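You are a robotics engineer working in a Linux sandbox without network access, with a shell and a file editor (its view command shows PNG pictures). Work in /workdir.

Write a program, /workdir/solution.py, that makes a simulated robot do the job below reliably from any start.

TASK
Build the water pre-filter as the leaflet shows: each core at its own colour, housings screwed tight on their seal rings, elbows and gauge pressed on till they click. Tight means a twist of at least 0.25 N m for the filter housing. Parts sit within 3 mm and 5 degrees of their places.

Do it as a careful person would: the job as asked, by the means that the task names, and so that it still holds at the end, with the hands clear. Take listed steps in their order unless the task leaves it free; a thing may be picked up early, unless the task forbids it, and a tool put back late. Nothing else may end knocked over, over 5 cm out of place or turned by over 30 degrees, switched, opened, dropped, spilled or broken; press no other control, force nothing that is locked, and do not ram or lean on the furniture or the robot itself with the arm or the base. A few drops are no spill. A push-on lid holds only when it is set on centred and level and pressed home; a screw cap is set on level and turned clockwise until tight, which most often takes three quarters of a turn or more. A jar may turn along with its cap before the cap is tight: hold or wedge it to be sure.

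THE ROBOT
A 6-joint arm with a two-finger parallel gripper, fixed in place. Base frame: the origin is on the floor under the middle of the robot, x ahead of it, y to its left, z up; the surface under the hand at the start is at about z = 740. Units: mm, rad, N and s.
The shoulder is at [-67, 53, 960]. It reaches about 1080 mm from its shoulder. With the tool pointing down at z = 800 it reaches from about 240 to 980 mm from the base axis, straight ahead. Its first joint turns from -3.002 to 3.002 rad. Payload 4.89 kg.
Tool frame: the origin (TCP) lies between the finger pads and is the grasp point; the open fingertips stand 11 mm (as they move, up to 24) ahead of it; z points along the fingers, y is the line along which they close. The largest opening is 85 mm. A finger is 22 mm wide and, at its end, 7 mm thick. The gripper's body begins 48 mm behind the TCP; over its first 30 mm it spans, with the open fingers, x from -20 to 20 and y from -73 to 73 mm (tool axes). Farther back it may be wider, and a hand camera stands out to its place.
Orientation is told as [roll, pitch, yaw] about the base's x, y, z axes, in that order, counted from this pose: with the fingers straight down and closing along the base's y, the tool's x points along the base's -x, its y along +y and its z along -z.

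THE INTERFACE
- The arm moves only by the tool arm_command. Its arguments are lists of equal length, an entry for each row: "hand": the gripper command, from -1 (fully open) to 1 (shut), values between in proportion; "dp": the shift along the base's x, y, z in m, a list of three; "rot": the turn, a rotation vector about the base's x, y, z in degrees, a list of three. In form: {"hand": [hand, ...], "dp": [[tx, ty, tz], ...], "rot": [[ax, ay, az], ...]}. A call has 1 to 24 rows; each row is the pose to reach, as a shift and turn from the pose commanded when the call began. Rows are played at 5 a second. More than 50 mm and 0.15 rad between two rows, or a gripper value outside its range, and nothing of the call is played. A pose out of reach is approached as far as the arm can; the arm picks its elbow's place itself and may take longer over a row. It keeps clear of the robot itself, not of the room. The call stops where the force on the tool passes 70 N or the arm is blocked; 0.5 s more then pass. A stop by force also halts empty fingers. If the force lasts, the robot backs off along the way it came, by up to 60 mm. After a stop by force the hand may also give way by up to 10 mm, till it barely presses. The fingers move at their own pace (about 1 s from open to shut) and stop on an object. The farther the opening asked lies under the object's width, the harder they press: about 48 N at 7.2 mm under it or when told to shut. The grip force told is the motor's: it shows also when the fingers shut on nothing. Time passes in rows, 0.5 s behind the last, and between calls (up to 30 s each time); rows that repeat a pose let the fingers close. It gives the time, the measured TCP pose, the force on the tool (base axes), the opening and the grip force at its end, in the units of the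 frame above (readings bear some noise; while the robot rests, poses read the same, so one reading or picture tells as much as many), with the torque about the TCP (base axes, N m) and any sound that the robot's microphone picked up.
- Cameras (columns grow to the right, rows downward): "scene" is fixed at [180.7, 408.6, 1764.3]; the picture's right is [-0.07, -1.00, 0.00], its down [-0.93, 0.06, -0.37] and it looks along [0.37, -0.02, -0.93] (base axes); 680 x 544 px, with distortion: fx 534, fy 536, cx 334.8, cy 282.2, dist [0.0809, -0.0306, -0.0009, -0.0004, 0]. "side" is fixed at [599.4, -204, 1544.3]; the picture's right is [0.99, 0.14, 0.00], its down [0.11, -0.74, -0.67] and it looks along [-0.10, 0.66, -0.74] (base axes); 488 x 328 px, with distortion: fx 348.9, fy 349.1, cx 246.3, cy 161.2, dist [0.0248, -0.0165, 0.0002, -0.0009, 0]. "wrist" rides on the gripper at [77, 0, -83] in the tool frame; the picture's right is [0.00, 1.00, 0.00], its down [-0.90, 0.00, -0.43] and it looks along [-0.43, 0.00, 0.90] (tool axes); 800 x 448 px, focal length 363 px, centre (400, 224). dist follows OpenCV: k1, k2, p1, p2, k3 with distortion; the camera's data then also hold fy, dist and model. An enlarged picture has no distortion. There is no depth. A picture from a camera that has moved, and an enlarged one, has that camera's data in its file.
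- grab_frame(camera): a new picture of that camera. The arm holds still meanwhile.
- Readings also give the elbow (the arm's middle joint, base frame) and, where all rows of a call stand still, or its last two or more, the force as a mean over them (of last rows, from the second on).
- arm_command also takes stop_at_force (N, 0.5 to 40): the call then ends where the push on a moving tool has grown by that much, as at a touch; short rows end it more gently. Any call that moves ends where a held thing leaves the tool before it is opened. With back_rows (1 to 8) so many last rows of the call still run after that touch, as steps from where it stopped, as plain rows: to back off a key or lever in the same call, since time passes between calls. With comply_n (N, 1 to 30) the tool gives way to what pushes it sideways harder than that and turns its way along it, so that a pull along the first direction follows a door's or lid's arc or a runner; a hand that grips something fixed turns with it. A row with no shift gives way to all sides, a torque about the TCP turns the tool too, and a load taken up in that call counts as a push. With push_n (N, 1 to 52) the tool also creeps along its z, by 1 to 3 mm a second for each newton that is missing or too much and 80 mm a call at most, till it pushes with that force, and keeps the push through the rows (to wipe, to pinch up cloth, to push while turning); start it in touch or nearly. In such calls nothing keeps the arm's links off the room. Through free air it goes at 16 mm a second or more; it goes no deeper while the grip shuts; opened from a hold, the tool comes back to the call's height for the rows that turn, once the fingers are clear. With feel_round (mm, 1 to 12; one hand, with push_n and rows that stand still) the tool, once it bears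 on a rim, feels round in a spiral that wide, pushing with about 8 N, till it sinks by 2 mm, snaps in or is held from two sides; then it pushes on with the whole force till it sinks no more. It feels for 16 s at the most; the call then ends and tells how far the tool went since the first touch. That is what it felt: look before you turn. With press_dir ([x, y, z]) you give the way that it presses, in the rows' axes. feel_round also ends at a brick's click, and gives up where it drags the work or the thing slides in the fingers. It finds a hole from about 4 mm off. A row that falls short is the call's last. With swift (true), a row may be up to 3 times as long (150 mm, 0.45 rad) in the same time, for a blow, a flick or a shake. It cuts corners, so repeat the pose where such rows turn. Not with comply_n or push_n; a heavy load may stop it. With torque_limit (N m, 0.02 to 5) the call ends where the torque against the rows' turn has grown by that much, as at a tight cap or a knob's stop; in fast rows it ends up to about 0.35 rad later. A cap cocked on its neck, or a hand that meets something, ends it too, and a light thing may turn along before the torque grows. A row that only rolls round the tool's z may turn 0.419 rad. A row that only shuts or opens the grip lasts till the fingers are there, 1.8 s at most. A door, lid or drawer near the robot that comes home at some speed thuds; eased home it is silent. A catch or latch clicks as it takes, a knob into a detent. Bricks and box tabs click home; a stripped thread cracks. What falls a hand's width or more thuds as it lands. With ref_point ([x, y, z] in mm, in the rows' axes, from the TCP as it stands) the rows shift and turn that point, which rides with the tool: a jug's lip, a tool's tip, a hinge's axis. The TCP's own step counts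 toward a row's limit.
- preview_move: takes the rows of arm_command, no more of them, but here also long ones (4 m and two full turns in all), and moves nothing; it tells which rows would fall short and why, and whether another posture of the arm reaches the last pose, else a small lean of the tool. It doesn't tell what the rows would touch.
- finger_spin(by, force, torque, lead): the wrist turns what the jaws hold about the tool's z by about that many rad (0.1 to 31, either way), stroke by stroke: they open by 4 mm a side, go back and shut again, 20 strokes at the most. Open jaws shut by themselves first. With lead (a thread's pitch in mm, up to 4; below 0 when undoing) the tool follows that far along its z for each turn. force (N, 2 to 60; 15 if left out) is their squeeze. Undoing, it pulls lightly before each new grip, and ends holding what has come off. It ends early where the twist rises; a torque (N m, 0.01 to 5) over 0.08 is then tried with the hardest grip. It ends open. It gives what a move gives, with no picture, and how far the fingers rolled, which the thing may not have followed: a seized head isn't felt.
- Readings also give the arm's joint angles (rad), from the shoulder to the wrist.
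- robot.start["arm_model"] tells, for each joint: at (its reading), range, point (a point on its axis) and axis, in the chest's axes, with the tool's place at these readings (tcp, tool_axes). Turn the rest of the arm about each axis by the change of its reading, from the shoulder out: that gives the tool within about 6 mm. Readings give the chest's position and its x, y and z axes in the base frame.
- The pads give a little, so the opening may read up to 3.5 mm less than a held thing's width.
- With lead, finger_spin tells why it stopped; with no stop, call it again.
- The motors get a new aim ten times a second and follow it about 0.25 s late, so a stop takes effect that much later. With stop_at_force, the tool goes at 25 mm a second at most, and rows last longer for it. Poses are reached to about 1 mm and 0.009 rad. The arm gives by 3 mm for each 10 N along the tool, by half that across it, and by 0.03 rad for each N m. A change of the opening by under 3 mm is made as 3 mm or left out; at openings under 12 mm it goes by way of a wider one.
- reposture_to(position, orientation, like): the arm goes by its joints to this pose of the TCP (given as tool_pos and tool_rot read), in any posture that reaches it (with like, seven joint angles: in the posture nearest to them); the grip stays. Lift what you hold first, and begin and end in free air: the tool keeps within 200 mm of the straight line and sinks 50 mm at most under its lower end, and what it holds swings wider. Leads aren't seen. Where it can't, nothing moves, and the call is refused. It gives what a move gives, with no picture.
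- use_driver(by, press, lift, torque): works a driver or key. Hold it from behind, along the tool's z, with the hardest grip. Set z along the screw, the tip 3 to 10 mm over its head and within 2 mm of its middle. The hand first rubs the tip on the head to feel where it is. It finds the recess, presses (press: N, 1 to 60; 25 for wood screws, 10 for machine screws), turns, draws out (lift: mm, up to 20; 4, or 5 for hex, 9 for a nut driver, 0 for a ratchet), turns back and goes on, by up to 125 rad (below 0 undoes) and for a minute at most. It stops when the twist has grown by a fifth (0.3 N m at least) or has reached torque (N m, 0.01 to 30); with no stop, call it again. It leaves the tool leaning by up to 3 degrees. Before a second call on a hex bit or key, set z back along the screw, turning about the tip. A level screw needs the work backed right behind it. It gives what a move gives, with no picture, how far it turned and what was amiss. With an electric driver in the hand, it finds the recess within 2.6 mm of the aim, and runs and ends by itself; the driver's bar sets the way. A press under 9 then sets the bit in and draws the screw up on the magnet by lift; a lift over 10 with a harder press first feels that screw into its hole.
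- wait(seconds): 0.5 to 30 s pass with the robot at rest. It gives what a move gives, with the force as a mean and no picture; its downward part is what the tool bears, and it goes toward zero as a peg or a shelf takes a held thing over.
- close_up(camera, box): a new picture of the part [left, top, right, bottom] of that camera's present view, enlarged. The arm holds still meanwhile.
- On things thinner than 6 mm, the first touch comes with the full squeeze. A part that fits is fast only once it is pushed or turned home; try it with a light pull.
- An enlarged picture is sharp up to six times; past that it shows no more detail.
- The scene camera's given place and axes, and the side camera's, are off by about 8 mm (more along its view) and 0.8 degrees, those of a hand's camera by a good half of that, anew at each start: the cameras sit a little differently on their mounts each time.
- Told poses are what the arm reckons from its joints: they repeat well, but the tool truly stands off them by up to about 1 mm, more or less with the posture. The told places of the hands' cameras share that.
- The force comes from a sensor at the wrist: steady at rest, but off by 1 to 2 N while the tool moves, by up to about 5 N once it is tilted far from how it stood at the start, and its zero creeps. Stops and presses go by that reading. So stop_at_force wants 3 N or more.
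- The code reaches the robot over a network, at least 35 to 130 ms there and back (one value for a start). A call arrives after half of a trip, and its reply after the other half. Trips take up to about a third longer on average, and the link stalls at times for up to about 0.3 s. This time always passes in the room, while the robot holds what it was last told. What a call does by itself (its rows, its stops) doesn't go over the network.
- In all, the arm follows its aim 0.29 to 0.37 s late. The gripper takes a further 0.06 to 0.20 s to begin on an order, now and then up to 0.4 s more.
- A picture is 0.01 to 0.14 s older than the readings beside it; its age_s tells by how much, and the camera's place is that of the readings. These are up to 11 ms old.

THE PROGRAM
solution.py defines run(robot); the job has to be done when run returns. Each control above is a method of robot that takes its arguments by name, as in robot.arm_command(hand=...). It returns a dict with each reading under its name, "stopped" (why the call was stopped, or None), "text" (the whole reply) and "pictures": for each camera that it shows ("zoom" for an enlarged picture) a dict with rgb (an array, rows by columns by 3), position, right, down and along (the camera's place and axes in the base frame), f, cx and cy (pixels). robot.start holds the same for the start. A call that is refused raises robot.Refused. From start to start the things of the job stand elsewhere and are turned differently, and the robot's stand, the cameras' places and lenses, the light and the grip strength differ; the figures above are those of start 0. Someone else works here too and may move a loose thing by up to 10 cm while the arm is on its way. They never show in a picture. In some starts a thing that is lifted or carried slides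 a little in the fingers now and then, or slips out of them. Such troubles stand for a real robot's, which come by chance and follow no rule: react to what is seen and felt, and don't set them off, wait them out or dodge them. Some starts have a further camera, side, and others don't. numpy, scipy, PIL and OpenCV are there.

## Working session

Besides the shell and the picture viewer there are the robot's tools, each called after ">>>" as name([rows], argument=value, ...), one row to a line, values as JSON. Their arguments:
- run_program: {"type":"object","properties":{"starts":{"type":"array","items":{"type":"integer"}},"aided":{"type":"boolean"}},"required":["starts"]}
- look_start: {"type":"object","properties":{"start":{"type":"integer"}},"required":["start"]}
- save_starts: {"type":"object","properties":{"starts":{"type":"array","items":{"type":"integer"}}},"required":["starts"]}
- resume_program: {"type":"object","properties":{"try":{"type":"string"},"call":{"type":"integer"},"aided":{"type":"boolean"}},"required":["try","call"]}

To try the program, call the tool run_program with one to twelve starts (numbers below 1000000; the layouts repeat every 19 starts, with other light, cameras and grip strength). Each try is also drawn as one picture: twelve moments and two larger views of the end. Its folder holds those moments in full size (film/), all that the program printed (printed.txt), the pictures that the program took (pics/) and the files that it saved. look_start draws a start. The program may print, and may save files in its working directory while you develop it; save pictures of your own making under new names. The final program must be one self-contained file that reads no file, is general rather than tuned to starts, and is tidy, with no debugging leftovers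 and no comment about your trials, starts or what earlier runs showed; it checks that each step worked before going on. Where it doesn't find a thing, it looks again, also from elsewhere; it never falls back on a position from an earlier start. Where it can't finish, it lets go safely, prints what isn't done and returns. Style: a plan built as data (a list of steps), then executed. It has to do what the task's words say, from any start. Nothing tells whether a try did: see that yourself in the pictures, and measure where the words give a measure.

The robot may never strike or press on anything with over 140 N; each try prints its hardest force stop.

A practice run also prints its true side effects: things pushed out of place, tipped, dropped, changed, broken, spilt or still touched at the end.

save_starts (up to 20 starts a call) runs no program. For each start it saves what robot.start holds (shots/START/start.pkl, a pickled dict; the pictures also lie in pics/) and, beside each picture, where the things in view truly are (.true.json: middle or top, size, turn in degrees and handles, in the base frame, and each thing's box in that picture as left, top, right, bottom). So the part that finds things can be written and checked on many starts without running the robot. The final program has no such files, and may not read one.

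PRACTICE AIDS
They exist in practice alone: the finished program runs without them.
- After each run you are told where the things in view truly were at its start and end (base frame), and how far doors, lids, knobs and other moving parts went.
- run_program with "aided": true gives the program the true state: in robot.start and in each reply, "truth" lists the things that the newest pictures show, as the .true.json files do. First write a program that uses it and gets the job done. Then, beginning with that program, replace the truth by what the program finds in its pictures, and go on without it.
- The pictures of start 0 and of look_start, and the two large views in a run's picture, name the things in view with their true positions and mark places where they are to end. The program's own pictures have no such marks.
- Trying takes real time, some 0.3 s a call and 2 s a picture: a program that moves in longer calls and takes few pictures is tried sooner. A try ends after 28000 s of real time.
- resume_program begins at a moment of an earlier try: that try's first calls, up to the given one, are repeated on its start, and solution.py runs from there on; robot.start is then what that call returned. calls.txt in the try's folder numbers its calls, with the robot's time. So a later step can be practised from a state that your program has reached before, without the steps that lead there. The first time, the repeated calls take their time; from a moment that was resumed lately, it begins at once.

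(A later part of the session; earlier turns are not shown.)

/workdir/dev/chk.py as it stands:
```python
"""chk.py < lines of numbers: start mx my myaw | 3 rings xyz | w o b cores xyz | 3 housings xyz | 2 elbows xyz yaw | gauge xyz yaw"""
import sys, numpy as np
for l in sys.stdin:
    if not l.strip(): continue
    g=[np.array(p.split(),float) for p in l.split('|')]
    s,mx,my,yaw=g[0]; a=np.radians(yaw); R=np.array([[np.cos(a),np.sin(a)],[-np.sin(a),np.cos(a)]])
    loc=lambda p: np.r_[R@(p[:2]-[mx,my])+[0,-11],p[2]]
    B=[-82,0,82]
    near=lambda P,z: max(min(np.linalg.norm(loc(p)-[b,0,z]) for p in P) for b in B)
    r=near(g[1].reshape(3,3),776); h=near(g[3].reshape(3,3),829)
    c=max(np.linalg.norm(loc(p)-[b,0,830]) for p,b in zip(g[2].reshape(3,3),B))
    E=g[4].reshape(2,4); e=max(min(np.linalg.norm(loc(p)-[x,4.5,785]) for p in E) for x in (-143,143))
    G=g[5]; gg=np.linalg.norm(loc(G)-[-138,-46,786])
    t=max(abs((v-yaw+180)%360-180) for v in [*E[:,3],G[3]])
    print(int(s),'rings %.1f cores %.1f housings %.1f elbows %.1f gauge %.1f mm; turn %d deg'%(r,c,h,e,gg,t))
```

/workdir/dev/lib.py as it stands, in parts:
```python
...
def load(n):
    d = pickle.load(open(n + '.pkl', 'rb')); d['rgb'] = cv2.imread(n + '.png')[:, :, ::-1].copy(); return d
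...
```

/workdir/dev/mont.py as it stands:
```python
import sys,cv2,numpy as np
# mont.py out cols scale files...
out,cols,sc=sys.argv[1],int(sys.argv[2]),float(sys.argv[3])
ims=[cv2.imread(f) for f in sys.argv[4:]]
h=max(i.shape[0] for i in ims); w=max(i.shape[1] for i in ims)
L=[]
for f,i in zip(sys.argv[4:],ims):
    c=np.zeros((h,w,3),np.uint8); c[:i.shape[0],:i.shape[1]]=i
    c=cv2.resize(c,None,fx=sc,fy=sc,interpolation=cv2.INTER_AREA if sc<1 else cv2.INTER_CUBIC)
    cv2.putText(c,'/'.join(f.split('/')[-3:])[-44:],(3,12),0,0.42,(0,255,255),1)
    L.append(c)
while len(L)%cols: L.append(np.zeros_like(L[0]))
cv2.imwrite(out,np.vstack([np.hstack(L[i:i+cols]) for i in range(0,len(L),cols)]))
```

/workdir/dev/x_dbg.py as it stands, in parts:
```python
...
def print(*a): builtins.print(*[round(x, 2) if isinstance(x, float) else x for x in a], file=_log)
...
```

View /workdir/runs/052_start107/film.png

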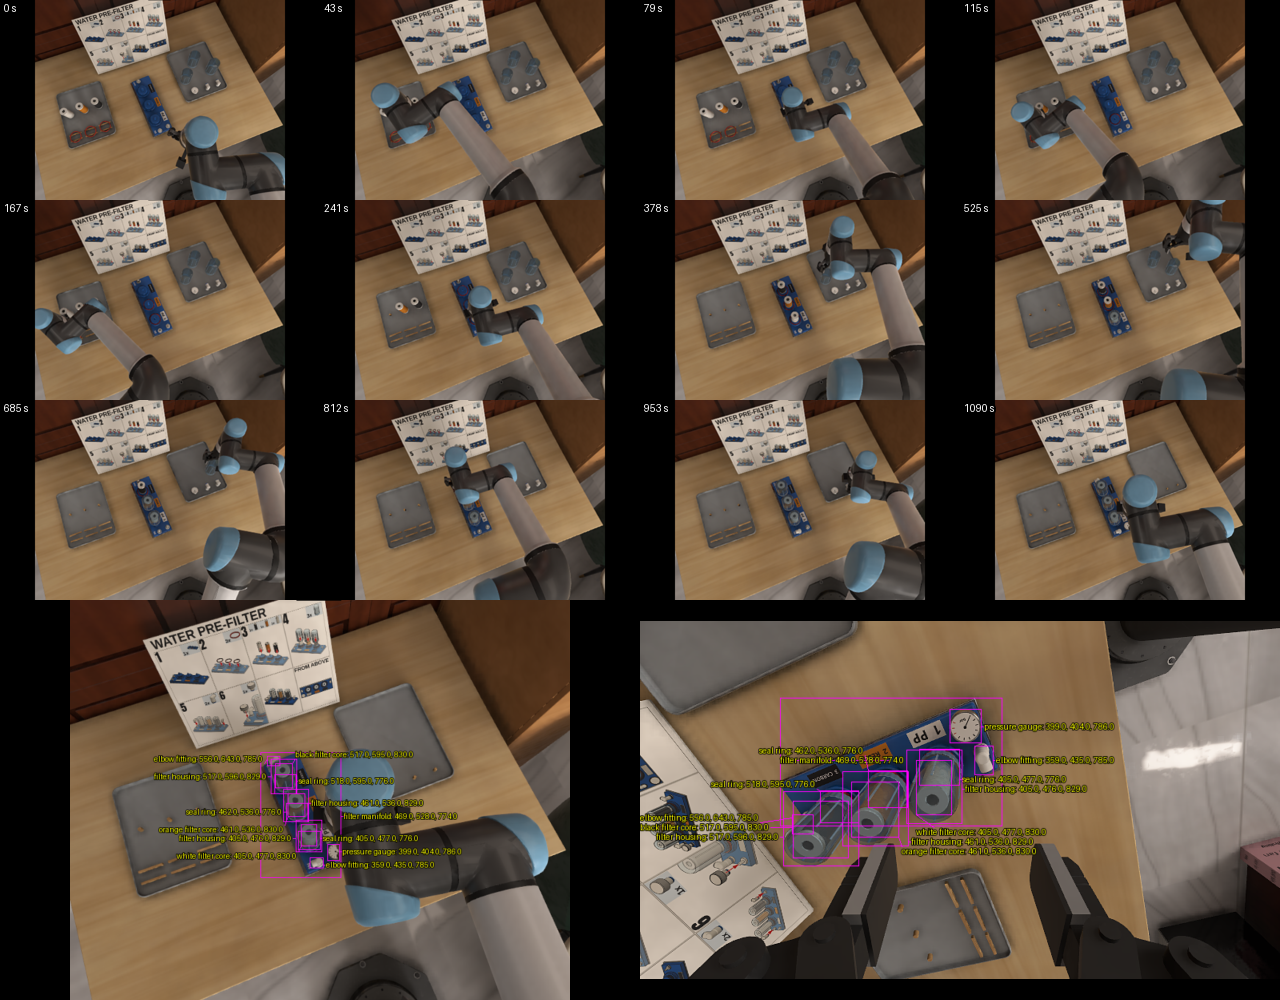

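```bash
cd /workdir && P=runs/052_start107/pics; Q=runs/052_start117/pics; python dev/mont.py v/a.png 4 0.42 $P/389_wrist.png $P/395_zoom.png $P/407_wrist.png $P/408_zoom.png $Q/268_wrist.png $Q/269_zoom.png $Q/271_zoom.png $Q/274_zoom.png $Q/280_wrist.png $Q/281_zoom.png $Q/284_zoom.png $Q/287_zoom.png; python - <<'E'
import json
for n in ('395_zoom','407_wrist'):
    print(json.load(open(f'/workdir/runs/052_start107/pics/{n}.json')).keys())
E
awk '$2>655 && $2<715' runs/052_start107/calls.txt | tr '\n' ';'
```

```text
dict_keys(['position', 'right', 'down', 'along', 'f', 'cx', 'cy', 'age_s'])
dict_keys(['position', 'right', 'down', 'along', 'f', 'cx', 'cy', 'age_s'])
331 655.3 s arm_command;332 656.8 s arm_command;333 658.2 s arm_command;334 659.7 s arm_command;335 661.2 s arm_command;336 662.6 s arm_command;337 663.9 s arm_command;338 666.0 s arm_command;339 668.6 s arm_command;340 673.5 s arm_command;341 673.6 s grab_frame;342 674.1 s close_up;343 677.2 s arm_command;344 677.2 s close_up;345 678.5 s arm_command;346 681.2 s arm_command;347 681.2 s close_up;348 682.6 s arm_command;349 684.8 s arm_command;350 686.9 s arm_command;351 688.4 s arm_command;352 689.7 s arm_command;353 692.2 s arm_command;354 693.2 s arm_command;355 694.1 s arm_command;356 696.4 s arm_command;357 700.5 s arm_command;358 700.6 s grab_frame;359 701.2 s close_up;360 705.8 s arm_command;361 705.8 s close_up;362 707.1 s arm_command;363 709.9 s arm_command;364 709.9 s close_up;365 711.2 s arm_command;366 713.5 s arm_command;
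```

View /workdir/v/a.png

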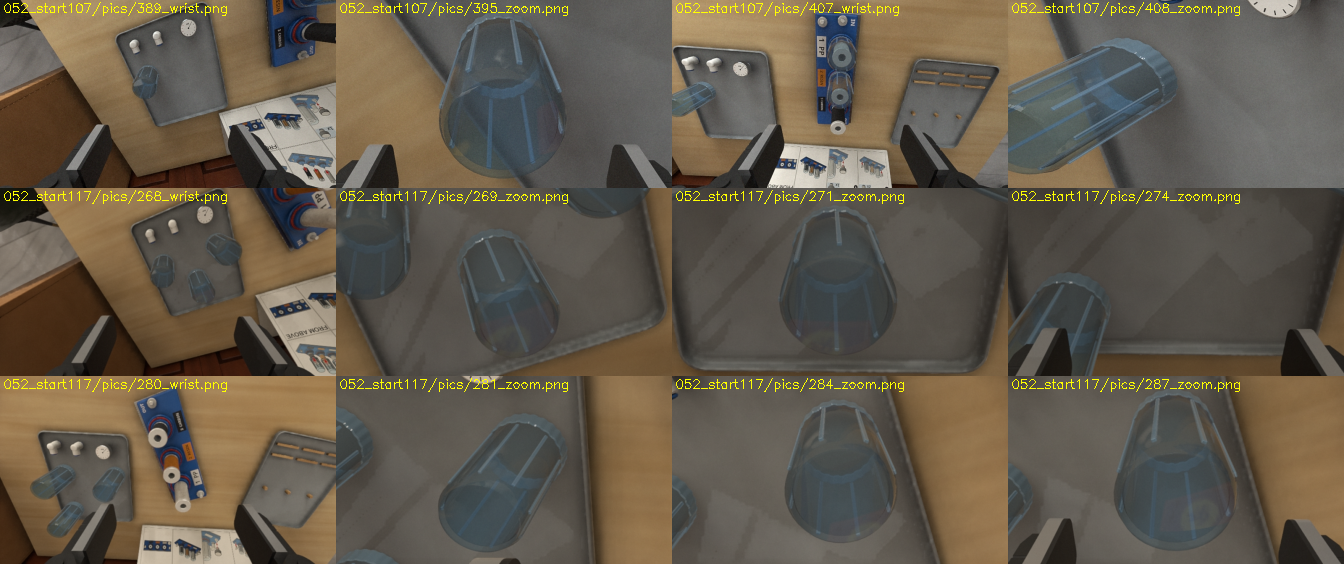

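>>> run_program(starts=[118,119,120,121,122,123,124,20011,31337,404040,765432,999983])

```text
start 118: the program ran to its end; ended at 1086 s after 539 calls; force stops 0; side effects: none; picture: runs/053_start118/film.png
truly, at the start (base frame, mm): filter manifold middle [434.0, 587.0, 774.0], turned 25.0 degrees; seal ring middle [118.0, 811.0, 754.0], turned -48.0 degrees; white filter core middle [207.0, 890.0, 786.0], turned -48.0 degrees; seal ring middle [167.0, 755.0, 754.0], turned -48.0 degrees; orange filter core middle [257.0, 834.0, 786.0], turned -48.0 degrees; seal ring middle [217.0, 698.0, 754.0], turned -48.0 degrees; black filter core middle [307.0, 778.0, 786.0], turned -48.0 degrees; filter housing middle [643.0, 453.0, 794.0], turned -45.0 degrees; filter housing middle [750.0, 453.0, 794.0], turned -45.0 degrees; filter housing middle [750.0, 346.0, 794.0], turned -45.0 degrees; elbow fitting middle [647.0, 329.0, 761.0], turned -45.0 degrees; elbow fitting middle [689.0, 286.0, 761.0], turned -45.0 degrees; pressure gauge middle [595.0, 383.0, 762.0], turned -45.0 degrees; filter housing tray middle [714.0, 417.0, 748.0], turned -45.0 degrees
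truly, at the end (base frame, mm): filter manifold middle [434.0, 586.0, 774.0], turned 25.0 degrees; seal ring middle [504.0, 631.0, 776.0], turned -61.0 degrees; white filter core middle [355.0, 561.0, 830.0], turned 6.0 degrees; seal ring middle [429.0, 596.0, 776.0], turned -59.0 degrees; orange filter core middle [429.0, 596.0, 830.0], turned 6.0 degrees; seal ring middle [356.0, 561.0, 776.0], turned -63.0 degrees; black filter core middle [503.0, 630.0, 830.0], turned 6.0 degrees; filter housing middle [429.0, 596.0, 829.0], turned 37.0 degrees; filter housing middle [355.0, 561.0, 829.0], turned 21.0 degrees; filter housing middle [503.0, 631.0, 829.0], turned 46.0 degrees; elbow fitting middle [557.0, 661.0, 785.0], turned 25.0 degrees; elbow fitting middle [298.0, 539.0, 785.0], turned 25.0 degrees; pressure gauge middle [324.0, 495.0, 786.0], turned 24.0 degrees
Done: seal ring at the white label
Done: seal ring at the orange label
Done: seal ring at the black label
Done: white core
Done: orange core
Done: black core
Done: housing over the white core
Done: housing over the orange core
Done: housing over the black core
Done: elbow at IN
Done: elbow at OUT
Done: pressure gauge

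start 119: the program ran to its end; ended at 1147 s after 549 calls; force stops 0; side effects: none; picture: runs/053_start119/film.png
truly, at the start (base frame, mm): filter manifold middle [504.0, 611.0, 774.0], turned 51.0 degrees; seal ring middle [159.0, 857.0, 754.0], turned -37.0 degrees; white filter core middle [231.0, 953.0, 786.0], turned -37.0 degrees; seal ring middle [219.0, 812.0, 754.0], turned -37.0 degrees; orange filter core middle [291.0, 908.0, 786.0], turned -37.0 degrees; seal ring middle [280.0, 767.0, 754.0], turned -37.0 degrees; black filter core middle [351.0, 863.0, 786.0], turned -37.0 degrees; filter housing middle [679.0, 488.0, 794.0], turned -45.0 degrees; filter housing middle [785.0, 488.0, 794.0], turned -45.0 degrees; filter housing middle [785.0, 382.0, 794.0], turned -45.0 degrees; elbow fitting middle [682.0, 364.0, 761.0], turned -45.0 degrees; elbow fitting middle [725.0, 321.0, 761.0], turned -45.0 degrees; pressure gauge middle [631.0, 419.0, 762.0], turned -45.0 degrees
truly, at the end (base frame, mm): filter manifold middle [503.0, 610.0, 774.0], turned 51.0 degrees; seal ring middle [547.0, 681.0, 776.0], turned -46.0 degrees; white filter core middle [443.0, 554.0, 830.0], turned 31.0 degrees; seal ring middle [494.0, 618.0, 776.0], turned -36.0 degrees; orange filter core middle [495.0, 617.0, 830.0], turned 28.0 degrees; seal ring middle [443.0, 554.0, 776.0], turned -38.0 degrees; black filter core middle [547.0, 680.0, 830.0], turned 37.0 degrees; filter housing middle [495.0, 617.0, 829.0], turned 60.0 degrees; filter housing middle [443.0, 554.0, 829.0], turned 48.0 degrees; filter housing middle [547.0, 681.0, 829.0], turned 29.0 degrees; elbow fitting middle [582.0, 731.0, 785.0], turned 51.0 degrees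; elbow fitting middle [401.0, 509.0, 785.0], turned 51.0 degrees; pressure gauge middle [443.0, 481.0, 786.0], turned 50.0 degrees
Done: seal ring at the white label
Done: seal ring at the orange label
Done: seal ring at the black label
Done: white core
Done: orange core
Done: black core
Done: housing over the white core
Done: housing over the orange core
Done: housing over the black core
Done: elbow at IN
Done: elbow at OUT
Done: pressure gauge

start 120: the program ran to its end; ended at 1099 s after 551 calls; force stops 0; side effects: none; picture: runs/053_start120/film.png
truly, at the start (base frame, mm): filter manifold middle [529.0, 484.0, 774.0], turned 22.0 degrees; seal ring middle [208.0, 776.0, 754.0], turned -46.0 degrees; white filter core middle [294.0, 859.0, 786.0], turned -46.0 degrees; seal ring middle [260.0, 722.0, 754.0], turned -46.0 degrees; orange filter core middle [346.0, 805.0, 786.0], turned -46.0 degrees; seal ring middle [312.0, 668.0, 754.0], turned -46.0 degrees; black filter core middle [398.0, 752.0, 786.0], turned -46.0 degrees; filter housing middle [714.0, 382.0, 794.0], turned -45.0 degrees; filter housing middle [820.0, 382.0, 794.0], turned -45.0 degrees; filter housing middle [820.0, 276.0, 794.0], turned -45.0 degrees; elbow fitting middle [717.0, 258.0, 761.0], turned -45.0 degrees; elbow fitting middle [760.0, 215.0, 761.0], turned -45.0 degrees; pressure gauge middle [666.0, 313.0, 762.0], turned -45.0 degrees; filter core tray middle [332.0, 791.0, 748.0], turned -46.0 degrees
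truly, at the end (base frame, mm): filter manifold middle [526.0, 482.0, 774.0], turned 21.0 degrees; seal ring middle [523.0, 493.0, 776.0], turned -67.0 degrees; white filter core middle [446.0, 462.0, 830.0], turned 0.0 degrees; seal ring middle [599.0, 523.0, 776.0], turned -67.0 degrees; orange filter core middle [522.0, 492.0, 830.0], turned 0.0 degrees; seal ring middle [446.0, 463.0, 776.0], turned -68.0 degrees; black filter core middle [598.0, 522.0, 830.0], turned 8.0 degrees; filter housing middle [445.0, 463.0, 829.0], turned -50.0 degrees; filter housing middle [598.0, 523.0, 829.0], turned -57.0 degrees; filter housing middle [522.0, 493.0, 829.0], turned 51.0 degrees; elbow fitting middle [653.0, 549.0, 785.0], turned 21.0 degrees; elbow fitting middle [387.0, 445.0, 785.0], turned 19.0 degrees; pressure gauge middle [410.0, 399.0, 786.0], turned 22.0 degrees
Done: seal ring at the white label
Done: seal ring at the orange label
Done: seal ring at the black label
Done: white core
Done: orange core
Done: black core
Taking up again: housing over the white core, as the part is no longer where it was.
Done: housing over the white core
Done: housing over the orange core
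Done: housing over the black core
Done: elbow at IN
Done: elbow at OUT
Done: pressure gauge

start 121: the program ran to its end; ended at 1067 s after 542 calls; force stops 0; side effects: none; picture: runs/053_start121/film.png
truly, at the start (base frame, mm): filter manifold middle [415.0, 500.0, 774.0], turned -116.0 degrees; seal ring middle [143.0, 748.0, 754.0], turned -48.0 degrees; white filter core middle [232.0, 828.0, 786.0], turned -48.0 degrees; seal ring middle [193.0, 692.0, 754.0], turned -48.0 degrees; orange filter core middle [282.0, 772.0, 786.0], turned -48.0 degrees; seal ring middle [243.0, 636.0, 754.0], turned -48.0 degrees; black filter core middle [332.0, 716.0, 786.0], turned -48.0 degrees; filter housing middle [623.0, 385.0, 794.0], turned -42.0 degrees; filter housing middle [729.0, 390.0, 794.0], turned -42.0 degrees; filter housing middle [734.0, 284.0, 794.0], turned -42.0 degrees; elbow fitting middle [632.0, 261.0, 761.0], turned -42.0 degrees; elbow fitting middle [676.0, 221.0, 761.0], turned -42.0 degrees; pressure gauge middle [578.0, 314.0, 762.0], turned -42.0 degrees; filter housing tray middle [695.0, 353.0, 748.0], turned -42.0 degrees
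truly, at the end (base frame, mm): filter manifold middle [415.0, 500.0, 774.0], turned -116.0 degrees; seal ring middle [461.0, 569.0, 776.0], turned 152.0 degrees; white filter core middle [461.0, 569.0, 830.0], turned -137.0 degrees; seal ring middle [424.0, 495.0, 776.0], turned 152.0 degrees; orange filter core middle [425.0, 495.0, 830.0], turned -138.0 degrees; seal ring middle [388.0, 421.0, 776.0], turned 152.0 degrees; black filter core middle [388.0, 422.0, 830.0], turned -134.0 degrees; filter housing middle [425.0, 495.0, 829.0], turned -99.0 degrees; filter housing middle [461.0, 569.0, 829.0], turned -120.0 degrees; filter housing middle [389.0, 422.0, 829.0], turned -86.0 degrees; elbow fitting middle [366.0, 365.0, 785.0], turned -116.0 degrees; elbow fitting middle [492.0, 622.0, 785.0], turned -115.0 degrees; pressure gauge middle [444.0, 639.0, 786.0], turned -116.0 degrees; pre-filter leaflet middle [701.0, 742.0, 873.0], turned -45.0 degrees; filter core tray middle [267.0, 759.0, 748.0], turned -48.0 degrees
Done: seal ring at the white label
Done: seal ring at the orange label
Done: seal ring at the black label
Done: white core
Done: orange core
Done: black core
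Done: housing over the white core
Done: housing over the orange core
Done: housing over the black core
Done: elbow at IN
Done: elbow at OUT
Done: pressure gauge

start 122: the program ran to its end; ended at 1224 s after 577 calls; force stops 0; side effects: none; picture: runs/053_start122/film.png
truly, at the start (base frame, mm): filter manifold middle [524.0, 436.0, 774.0], turned -117.0 degrees; seal ring middle [207.0, 675.0, 754.0], turned -55.0 degrees; white filter core middle [305.0, 743.0, 786.0], turned -55.0 degrees; seal ring middle [249.0, 613.0, 754.0], turned -55.0 degrees; orange filter core middle [348.0, 681.0, 786.0], turned -55.0 degrees; seal ring middle [292.0, 551.0, 754.0], turned -55.0 degrees; black filter core middle [391.0, 619.0, 786.0], turned -55.0 degrees; filter housing middle [714.0, 311.0, 794.0], turned -45.0 degrees; filter housing middle [820.0, 311.0, 794.0], turned -45.0 degrees; filter housing middle [820.0, 205.0, 794.0], turned -45.0 degrees; elbow fitting middle [717.0, 187.0, 761.0], turned -45.0 degrees; elbow fitting middle [760.0, 145.0, 761.0], turned -45.0 degrees; pressure gauge middle [666.0, 242.0, 762.0], turned -45.0 degrees; filter housing tray middle [785.0, 276.0, 748.0], turned -45.0 degrees
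truly, at the end (base frame, mm): filter manifold middle [524.0, 436.0, 774.0], turned -117.0 degrees; seal ring middle [571.0, 503.0, 776.0], turned 148.0 degrees; white filter core middle [570.0, 504.0, 830.0], turned -138.0 degrees; seal ring middle [533.0, 431.0, 776.0], turned 114.0 degrees; orange filter core middle [533.0, 431.0, 830.0], turned -138.0 degrees; seal ring middle [496.0, 358.0, 776.0], turned 152.0 degrees; black filter core middle [496.0, 358.0, 830.0], turned -135.0 degrees; filter housing middle [571.0, 504.0, 829.0], turned -93.0 degrees; filter housing middle [496.0, 358.0, 829.0], turned -92.0 degrees; filter housing middle [533.0, 431.0, 829.0], turned -67.0 degrees; elbow fitting middle [472.0, 302.0, 785.0], turned -118.0 degrees; elbow fitting middle [603.0, 556.0, 785.0], turned -117.0 degrees; pressure gauge middle [556.0, 575.0, 786.0], turned -118.0 degrees; pre-filter leaflet middle [680.0, 749.0, 873.0], turned -46.0 degrees; filter core tray middle [332.0, 670.0, 748.0], turned -55.0 degrees
Done: seal ring at the white label
Done: seal ring at the orange label
Done: seal ring at the black label
Done: white core
Done: orange core
Done: black core
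Taking up again: housing over the white core, as the part is no longer where it was.
Done: housing over the white core
Done: housing over the orange core
Done: housing over the black core
Done: elbow at IN
Done: elbow at OUT
Done: pressure gauge

start 123: the program ran to its end; ended at 1201 s after 573 calls; force stops 0; side effects: none; picture: runs/053_start123/film.png
truly, at the start (base frame, mm): filter manifold middle [429.0, 426.0, 774.0], turned -170.0 degrees; seal ring middle [120.0, 668.0, 754.0], turned -34.0 degrees; white filter core middle [188.0, 768.0, 786.0], turned -34.0 degrees; seal ring middle [182.0, 626.0, 754.0], turned -34.0 degrees; orange filter core middle [249.0, 725.0, 786.0], turned -34.0 degrees; seal ring middle [244.0, 584.0, 754.0], turned -34.0 degrees; black filter core middle [311.0, 683.0, 786.0], turned -34.0 degrees; filter housing middle [643.0, 311.0, 794.0], turned -45.0 degrees; filter housing middle [750.0, 311.0, 794.0], turned -45.0 degrees; filter housing middle [750.0, 205.0, 794.0], turned -45.0 degrees; elbow fitting middle [647.0, 187.0, 761.0], turned -45.0 degrees; elbow fitting middle [689.0, 145.0, 761.0], turned -45.0 degrees; pressure gauge middle [595.0, 242.0, 762.0], turned -45.0 degrees; filter housing tray middle [714.0, 276.0, 748.0], turned -45.0 degrees
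truly, at the end (base frame, mm): filter manifold middle [425.0, 422.0, 774.0], turned -171.0 degrees; seal ring middle [507.0, 425.0, 776.0], turned 101.0 degrees; white filter core middle [507.0, 424.0, 830.0], turned 170.0 degrees; seal ring middle [427.0, 412.0, 776.0], turned 95.0 degrees; orange filter core middle [426.0, 411.0, 830.0], turned 170.0 degrees; seal ring middle [346.0, 398.0, 776.0], turned 94.0 degrees; black filter core middle [345.0, 398.0, 830.0], turned -175.0 degrees; filter housing middle [345.0, 399.0, 829.0], turned -144.0 degrees; filter housing middle [507.0, 424.0, 829.0], turned -177.0 degrees; filter housing middle [426.0, 411.0, 829.0], turned -137.0 degrees; elbow fitting middle [286.0, 384.0, 785.0], turned -171.0 degrees; elbow fitting middle [568.0, 429.0, 785.0], turned -171.0 degrees; pressure gauge middle [556.0, 478.0, 786.0], turned -172.0 degrees; pre-filter leaflet middle [621.0, 741.0, 873.0], turned -43.0 degrees; filter housing tray middle [714.0, 276.0, 748.0], turned -45.0 degrees
Done: seal ring at the white label
Done: seal ring at the orange label
Done: seal ring at the black label
Done: white core
Done: orange core
Done: black core
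Done: housing over the white core
Taking up again: housing over the orange core, as the part is no longer where it was.
Done: housing over the orange core
Done: housing over the black core
Done: elbow at IN
Done: elbow at OUT
Done: pressure gauge

start 124: the program ran to its end; ended at 1028 s after 520 calls; force stops 0; side effects: none; picture: runs/053_start124/film.png
truly, at the start (base frame, mm): filter manifold middle [475.0, 478.0, 774.0], turned 34.0 degrees; seal ring middle [204.0, 745.0, 754.0], turned -46.0 degrees; white filter core middle [291.0, 828.0, 786.0], turned -46.0 degrees; seal ring middle [256.0, 691.0, 754.0], turned -46.0 degrees; orange filter core middle [342.0, 774.0, 786.0], turned -46.0 degrees; seal ring middle [307.0, 637.0, 754.0], turned -46.0 degrees; black filter core middle [394.0, 719.0, 786.0], turned -46.0 degrees; filter housing middle [714.0, 382.0, 794.0], turned -45.0 degrees; filter housing middle [820.0, 382.0, 794.0], turned -45.0 degrees; filter housing middle [820.0, 276.0, 794.0], turned -45.0 degrees; elbow fitting middle [717.0, 258.0, 761.0], turned -45.0 degrees; elbow fitting middle [760.0, 215.0, 761.0], turned -45.0 degrees; pressure gauge middle [666.0, 313.0, 762.0], turned -45.0 degrees; filter core tray middle [328.0, 760.0, 748.0], turned -46.0 degrees
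truly, at the end (base frame, mm): filter manifold middle [475.0, 477.0, 774.0], turned 34.0 degrees; seal ring middle [536.0, 532.0, 776.0], turned -54.0 degrees; white filter core middle [402.0, 440.0, 830.0], turned 14.0 degrees; seal ring middle [468.0, 486.0, 776.0], turned -55.0 degrees; orange filter core middle [469.0, 486.0, 830.0], turned 14.0 degrees; seal ring middle [402.0, 441.0, 776.0], turned -56.0 degrees; black filter core middle [536.0, 533.0, 830.0], turned 22.0 degrees; filter housing middle [537.0, 533.0, 829.0], turned 53.0 degrees; filter housing middle [401.0, 440.0, 829.0], turned 26.0 degrees; filter housing middle [469.0, 486.0, 829.0], turned 63.0 degrees; elbow fitting middle [585.0, 571.0, 785.0], turned 34.0 degrees; elbow fitting middle [348.0, 409.0, 785.0], turned 35.0 degrees; pressure gauge middle [381.0, 371.0, 786.0], turned 33.0 degrees
Done: seal ring at the white label
Done: seal ring at the orange label
Done: seal ring at the black label
Done: white core
Done: orange core
Done: black core
Done: housing over the white core
Done: housing over the orange core
Done: housing over the black core
Done: elbow at IN
Done: elbow at OUT
Done: pressure gauge

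start 20011: the program ran to its end; ended at 1046 s after 532 calls; force stops 0; side effects: none; picture: runs/053_start20011/film.png
truly, at the start (base frame, mm): filter manifold middle [434.0, 587.0, 774.0], turned 25.0 degrees; seal ring middle [118.0, 811.0, 754.0], turned -48.0 degrees; white filter core middle [207.0, 890.0, 786.0], turned -48.0 degrees; seal ring middle [167.0, 755.0, 754.0], turned -48.0 degrees; orange filter core middle [257.0, 834.0, 786.0], turned -48.0 degrees; seal ring middle [217.0, 698.0, 754.0], turned -48.0 degrees; black filter core middle [307.0, 778.0, 786.0], turned -48.0 degrees; filter housing middle [643.0, 453.0, 794.0], turned -45.0 degrees; filter housing middle [750.0, 453.0, 794.0], turned -45.0 degrees; filter housing middle [750.0, 346.0, 794.0], turned -45.0 degrees; elbow fitting middle [647.0, 329.0, 761.0], turned -45.0 degrees; elbow fitting middle [689.0, 286.0, 761.0], turned -45.0 degrees; pressure gauge middle [595.0, 383.0, 762.0], turned -45.0 degrees; filter core tray middle [242.0, 821.0, 748.0], turned -48.0 degrees
truly, at the end (base frame, mm): filter manifold middle [431.0, 586.0, 774.0], turned 25.0 degrees; seal ring middle [501.0, 630.0, 776.0], turned -66.0 degrees; white filter core middle [352.0, 562.0, 830.0], turned 5.0 degrees; seal ring middle [427.0, 596.0, 776.0], turned -68.0 degrees; orange filter core middle [427.0, 596.0, 830.0], turned 4.0 degrees; seal ring middle [353.0, 562.0, 776.0], turned -69.0 degrees; black filter core middle [501.0, 631.0, 830.0], turned 4.0 degrees; filter housing middle [352.0, 562.0, 829.0], turned 5.0 degrees; filter housing middle [426.0, 596.0, 829.0], turned 39.0 degrees; filter housing middle [501.0, 631.0, 829.0], turned 46.0 degrees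; elbow fitting middle [554.0, 660.0, 785.0], turned 25.0 degrees; elbow fitting middle [295.0, 540.0, 785.0], turned 25.0 degrees; pressure gauge middle [320.0, 497.0, 786.0], turned 24.0 degrees
Done: seal ring at the white label
Done: seal ring at the orange label
Done: seal ring at the black label
Done: white core
Done: orange core
Done: black core
Done: housing over the white core
Done: housing over the orange core
Done: housing over the black core
Done: elbow at IN
Done: elbow at OUT
Done: pressure gauge

start 31337: the program ran to its end; ended at 1085 s after 557 calls; force stops 0; side effects: none; picture: runs/053_start31337/film.png
truly, at the start (base frame, mm): filter manifold middle [529.0, 484.0, 774.0], turned 22.0 degrees; seal ring middle [208.0, 776.0, 754.0], turned -46.0 degrees; white filter core middle [294.0, 859.0, 786.0], turned -46.0 degrees; seal ring middle [260.0, 722.0, 754.0], turned -46.0 degrees; orange filter core middle [346.0, 805.0, 786.0], turned -46.0 degrees; seal ring middle [312.0, 668.0, 754.0], turned -46.0 degrees; black filter core middle [398.0, 752.0, 786.0], turned -46.0 degrees; filter housing middle [714.0, 382.0, 794.0], turned -45.0 degrees; filter housing middle [820.0, 382.0, 794.0], turned -45.0 degrees; filter housing middle [820.0, 276.0, 794.0], turned -45.0 degrees; elbow fitting middle [717.0, 258.0, 761.0], turned -45.0 degrees; elbow fitting middle [760.0, 215.0, 761.0], turned -45.0 degrees; pressure gauge middle [666.0, 313.0, 762.0], turned -45.0 degrees; filter core tray middle [332.0, 791.0, 748.0], turned -46.0 degrees
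truly, at the end (base frame, mm): filter manifold middle [528.0, 484.0, 774.0], turned 22.0 degrees; seal ring middle [449.0, 464.0, 776.0], turned -69.0 degrees; white filter core middle [448.0, 465.0, 830.0], turned 4.0 degrees; seal ring middle [524.0, 494.0, 776.0], turned -99.0 degrees; orange filter core middle [525.0, 494.0, 830.0], turned 2.0 degrees; seal ring middle [600.0, 524.0, 776.0], turned -91.0 degrees; black filter core middle [601.0, 525.0, 830.0], turned 6.0 degrees; filter housing middle [601.0, 525.0, 829.0], turned 55.0 degrees; filter housing middle [524.0, 495.0, 829.0], turned 20.0 degrees; filter housing middle [448.0, 464.0, 829.0], turned 49.0 degrees; elbow fitting middle [390.0, 446.0, 785.0], turned 22.0 degrees; elbow fitting middle [656.0, 552.0, 785.0], turned 21.0 degrees; pressure gauge middle [413.0, 401.0, 786.0], turned 22.0 degrees
Done: seal ring at the white label
Done: seal ring at the orange label
Done: seal ring at the black label
Done: white core
Done: orange core
Done: black core
Done: housing over the white core
Done: housing over the orange core
Done: housing over the black core
Done: elbow at IN
Done: elbow at OUT
Done: pressure gauge

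start 404040: the program ran to its end; ended at 1098 s after 543 calls; force stops 0; side effects: none; picture: runs/053_start404040/film.png
truly, at the start (base frame, mm): filter manifold middle [504.0, 611.0, 774.0], turned 51.0 degrees; seal ring middle [159.0, 857.0, 754.0], turned -37.0 degrees; white filter core middle [231.0, 953.0, 786.0], turned -37.0 degrees; seal ring middle [219.0, 812.0, 754.0], turned -37.0 degrees; orange filter core middle [291.0, 908.0, 786.0], turned -37.0 degrees; seal ring middle [280.0, 767.0, 754.0], turned -37.0 degrees; black filter core middle [351.0, 863.0, 786.0], turned -37.0 degrees; filter housing middle [679.0, 488.0, 794.0], turned -45.0 degrees; filter housing middle [785.0, 488.0, 794.0], turned -45.0 degrees; filter housing middle [785.0, 382.0, 794.0], turned -45.0 degrees; elbow fitting middle [682.0, 364.0, 761.0], turned -45.0 degrees; elbow fitting middle [725.0, 321.0, 761.0], turned -45.0 degrees; pressure gauge middle [631.0, 419.0, 762.0], turned -45.0 degrees
truly, at the end (base frame, mm): filter manifold middle [504.0, 613.0, 774.0], turned 51.0 degrees; seal ring middle [548.0, 682.0, 776.0], turned -39.0 degrees; white filter core middle [442.0, 557.0, 830.0], turned 32.0 degrees; seal ring middle [442.0, 556.0, 776.0], turned -45.0 degrees; orange filter core middle [495.0, 620.0, 830.0], turned 32.0 degrees; seal ring middle [494.0, 619.0, 776.0], turned -42.0 degrees; black filter core middle [547.0, 683.0, 831.0], turned 40.0 degrees; filter housing middle [547.0, 683.0, 829.0], turned 61.0 degrees; filter housing middle [443.0, 556.0, 829.0], turned 53.0 degrees; filter housing middle [495.0, 620.0, 829.0], turned 71.0 degrees; elbow fitting middle [582.0, 733.0, 785.0], turned 50.0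 degrees; elbow fitting middle [401.0, 512.0, 785.0], turned 50.0 degrees; pressure gauge middle [443.0, 484.0, 786.0], turned 50.0 degrees
Done: seal ring at the white label
Done: seal ring at the orange label
Done: seal ring at the black label
Done: white core
Done: orange core
Done: black core
Done: housing over the white core
Done: housing over the orange core
Done: housing over the black core
Done: elbow at IN
Done: elbow at OUT
Done: pressure gauge

start 765432: the program ran to its end; ended at 1143 s after 547 calls; force stops 0; side effects: none; picture: runs/053_start765432/film.png
truly, at the start (base frame, mm): filter manifold middle [355.0, 500.0, 774.0], turned -120.0 degrees; seal ring middle [100.0, 800.0, 754.0], turned -50.0 degrees; white filter core middle [192.0, 878.0, 786.0], turned -50.0 degrees; seal ring middle [149.0, 743.0, 754.0], turned -50.0 degrees; orange filter core middle [240.0, 821.0, 786.0], turned -50.0 degrees; seal ring middle [198.0, 686.0, 754.0], turned -50.0 degrees; black filter core middle [289.0, 764.0, 786.0], turned -50.0 degrees; filter housing middle [608.0, 417.0, 794.0], turned -45.0 degrees; filter housing middle [714.0, 417.0, 794.0], turned -45.0 degrees; filter housing middle [714.0, 311.0, 794.0], turned -45.0 degrees; elbow fitting middle [611.0, 293.0, 761.0], turned -45.0 degrees; elbow fitting middle [654.0, 251.0, 761.0], turned -45.0 degrees; pressure gauge middle [560.0, 348.0, 762.0], turned -45.0 degrees; filter core tray middle [225.0, 808.0, 748.0], turned -50.0 degrees
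truly, at the end (base frame, mm): filter manifold middle [355.0, 500.0, 774.0], turned -120.0 degrees; seal ring middle [324.0, 424.0, 776.0], turned 124.0 degrees; white filter core middle [406.0, 566.0, 830.0], turned -138.0 degrees; seal ring middle [365.0, 495.0, 776.0], turned 151.0 degrees; orange filter core middle [364.0, 495.0, 830.0], turned -143.0 degrees; seal ring middle [406.0, 565.0, 776.0], turned 150.0 degrees; black filter core middle [323.0, 424.0, 830.0], turned -141.0 degrees; filter housing middle [365.0, 495.0, 829.0], turned -108.0 degrees; filter housing middle [406.0, 565.0, 829.0], turned -130.0 degrees; filter housing middle [323.0, 424.0, 829.0], turned -79.0 degrees; elbow fitting middle [296.0, 369.0, 785.0], turned -122.0 degrees; elbow fitting middle [441.0, 616.0, 785.0], turned -120.0 degrees; pressure gauge middle [395.0, 637.0, 786.0], turned -121.0 degrees; pre-filter leaflet middle [659.0, 777.0, 873.0], turned -45.0 degrees; filter core tray middle [225.0, 808.0, 748.0], turned -50.0 degrees
Done: seal ring at the white label
Done: seal ring at the orange label
Done: seal ring at the black label
Done: white core
Done: orange core
Done: black core
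Done: housing over the white core
Done: housing over the orange core
Done: housing over the black core
Done: elbow at IN
Done: elbow at OUT
Done: pressure gauge

start 999983: the program ran to its end; ended at 1117 s after 545 calls; force stops 0; side effects: none; picture: runs/053_start999983/film.png
truly, at the start (base frame, mm): filter manifold middle [505.0, 644.0, 774.0], turned -34.0 degrees; seal ring middle [119.0, 852.0, 754.0], turned -53.0 degrees; white filter core middle [215.0, 924.0, 786.0], turned -53.0 degrees; seal ring middle [165.0, 792.0, 754.0], turned -53.0 degrees; orange filter core middle [260.0, 865.0, 786.0], turned -53.0 degrees; seal ring middle [210.0, 732.0, 754.0], turned -53.0 degrees; black filter core middle [305.0, 805.0, 786.0], turned -53.0 degrees; filter housing middle [643.0, 453.0, 794.0], turned -45.0 degrees; filter housing middle [750.0, 453.0, 794.0], turned -45.0 degrees; filter housing middle [750.0, 346.0, 794.0], turned -45.0 degrees; elbow fitting middle [647.0, 329.0, 761.0], turned -45.0 degrees; elbow fitting middle [689.0, 286.0, 761.0], turned -45.0 degrees; pressure gauge middle [595.0, 383.0, 762.0], turned -45.0 degrees; filter housing tray middle [714.0, 417.0, 748.0], turned -45.0 degrees
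truly, at the end (base frame, mm): filter manifold middle [505.0, 642.0, 774.0], turned -34.0 degrees; seal ring middle [510.0, 652.0, 776.0], turned -123.0 degrees; white filter core middle [443.0, 697.0, 830.0], turned -63.0 degrees; seal ring middle [442.0, 697.0, 776.0], turned -124.0 degrees; orange filter core middle [511.0, 652.0, 830.0], turned -51.0 degrees; seal ring middle [578.0, 605.0, 776.0], turned -116.0 degrees; black filter core middle [579.0, 606.0, 830.0], turned -60.0 degrees; filter housing middle [579.0, 606.0, 829.0], turned -96.0 degrees; filter housing middle [443.0, 697.0, 829.0], turned -39.0 degrees; filter housing middle [511.0, 651.0, 829.0], turned -13.0 degrees; elbow fitting middle [395.0, 735.0, 785.0], turned -34.0 degrees; elbow fitting middle [632.0, 576.0, 785.0], turned -34.0 degrees; pressure gauge middle [371.0, 690.0, 786.0], turned -34.0 degrees; filter core tray middle [244.0, 853.0, 748.0], turned -53.0 degrees; pre-filter leaflet middle [679.0, 820.0, 873.0], turned -45.0 degrees
Done: seal ring at the white label
Done: seal ring at the orange label
Done: seal ring at the black label
Done: white core
Done: orange core
Done: black core
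Done: housing over the white core
Done: housing over the orange core
Done: housing over the black core
Done: elbow at IN
Done: elbow at OUT
Done: pressure gauge
```

```bash
cd /workdir && python dev/chk.py <<'E'
118 434 586 25|504 631 776 429 596 776 356 561 776|355 561 830 429 596 830 503 630 830|429 596 829 355 561 829 503 631 829|557 661 785 25 298 539 785 25|324 495 786 24
119 503 610 51|547 681 776 494 618 776 443 554 776|443 554 830 495 617 830 547 680 830|495 617 829 443 554 829 547 681 829|582 731 785 51 401 509 785 51|443 481 786 50
120 526 482 21|523 493 776 599 523 776 446 463 776|446 462 830 522 492 830 598 522 830|445 463 829 598 523 829 522 493 829|653 549 785 21 387 445 785 19|410 399 786 22
121 415 500 -116|461 569 776 424 495 776 388 421 776|461 569 830 425 495 830 388 422 830|425 495 829 461 569 829 389 422 829|366 365 785 -116 492 622 785 -115|444 639 786 -116
122 524 436 -117|571 503 776 533 431 776 496 358 776|570 504 830 533 431 830 496 358 830|571 504 829 496 358 829 533 431 829|472 302 785 -118 603 556 785 -117|556 575 786 -118
123 425 422 -171|507 425 776 427 412 776 346 398 776|507 424 830 426 411 830 345 398 830|345 399 829 507 424 829 426 411 829|286 384 785 -171 568 429 785 -171|556 478 786 -172
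124 475 477 34|536 532 776 468 486 776 402 441 776|402 440 830 469 486 830 536 533 830|537 533 829 401 440 829 469 486 829|585 571 785 34 348 409 785 35|381 371 786 33
20011 431 586 25|501 630 776 427 596 776 353 562 776|352 562 830 427 596 830 501 631 830|352 562 829 426 596 829 501 631 829|554 660 785 25 295 540 785 25|320 497 786 24
31337 528 484 22|449 464 776 524 494 776 600 524 776|448 465 830 525 494 830 601 525 830|601 525 829 524 495 829 448 464 829|390 446 785 22 656 552 785 21|413 401 786 22
404040 504 613 51|548 682 776 442 556 776 494 619 776|442 557 830 495 620 830 547 683 831|547 683 829 443 556 829 495 620 829|582 733 785 50 401 512 785 50|443 484 786 50
765432 355 500 -120|324 424 776 365 495 776 406 565 776|406 566 830 364 495 830 323 424 830|365 495 829 406 565 829 323 424 829|296 369 785 -122 441 616 785 -120|395 637 786 -121
999983 505 642 -34|510 652 776 442 697 776 578 605 776|443 697 830 511 652 830 579 606 830|579 606 829 443 697 829 511 651 829|395 735 785 -34 632 576 785 -34|371 690 786 -34
E
for s in 120 122 123; do echo == $s; ls runs/053_start$s/pics | grep png | awk -F_ '$1>=235 && $1<=400' | sed 's/.png//;s/_wrist/w/;s/_zoom/z/' | tr '\n' ' '; echo; done; cmp solution.py dev/final_052.py && cmp solution.py runs/053_start999983/solution.py && echo same; grep -nE "open\(|import (os|pickle|json)|truth|imwrite|debug|TODO" solution.py
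```

```text
118 rings 1.0 cores 0.9 housings 0.8 elbows 0.6 gauge 1.0 mm; turn 1 deg
119 rings 1.2 cores 1.1 housings 1.0 elbows 1.1 gauge 0.4 mm; turn 1 deg
120 rings 1.4 cores 1.0 housings 1.5 elbows 1.6 gauge 0.9 mm; turn 2 deg
121 rings 1.1 cores 1.1 housings 0.5 elbows 0.5 gauge 0.4 mm; turn 1 deg
122 rings 1.1 cores 1.0 housings 0.8 elbows 1.0 gauge 0.6 mm; turn 1 deg
123 rings 1.3 cores 0.8 housings 1.0 elbows 0.7 gauge 0.2 mm; turn 1 deg
124 rings 1.3 cores 1.3 housings 1.0 elbows 1.2 gauge 0.9 mm; turn 1 deg
20011 rings 1.2 cores 0.7 housings 0.7 elbows 0.5 gauge 1.3 mm; turn 1 deg
31337 rings 1.3 cores 1.5 housings 1.1 elbows 1.3 gauge 1.2 mm; turn 1 deg
404040 rings 1.9 cores 2.0 housings 0.9 elbows 1.0 gauge 1.4 mm; turn 1 deg
765432 rings 0.7 cores 0.7 housings 0.7 elbows 1.1 gauge 1.3 mm; turn 2 deg
999983 rings 1.4 cores 0.9 housings 0.7 elbows 1.1 gauge 0.2 mm; turn 0 deg
== 120
236z 237w 246w 247z 250w 252w 253z 256z 259z 265w 266z 268z 272z 278z 280z 281w 284w 331w 332z 335z 338z 344z 346z 347w 350w 398w 399z 
== 122
235z 236w 239z 240w 248w 249z 252w 253z 255w 258w 259z 261z 266w 267z 269z 272z 279z 281z 282w 285w 337w 338z 341z 344z 350z 352z 353w 356w 
== 123
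239z 243z 244w 247z 248w 259w 260z 266w 267z 270w 271z 273z 276z 282z 285z 286w 289w 336w 337z 339z 342z 348w 349z 351z 354z 361z 363z 364w 367w 
same
```

```bash
cd /workdir && A=runs/053_start120/pics; B=runs/053_start122/pics; C=runs/053_start123/pics; python dev/mont.py v/a.png 4 0.42 $A/252_wrist.png $A/256_zoom.png $A/259_zoom.png $A/265_wrist.png $B/258_wrist.png $B/259_zoom.png $B/261_zoom.png $B/266_wrist.png $C/336_wrist.png $C/339_zoom.png $C/342_zoom.png $C/348_wrist.png
```

```text
(no output)
```

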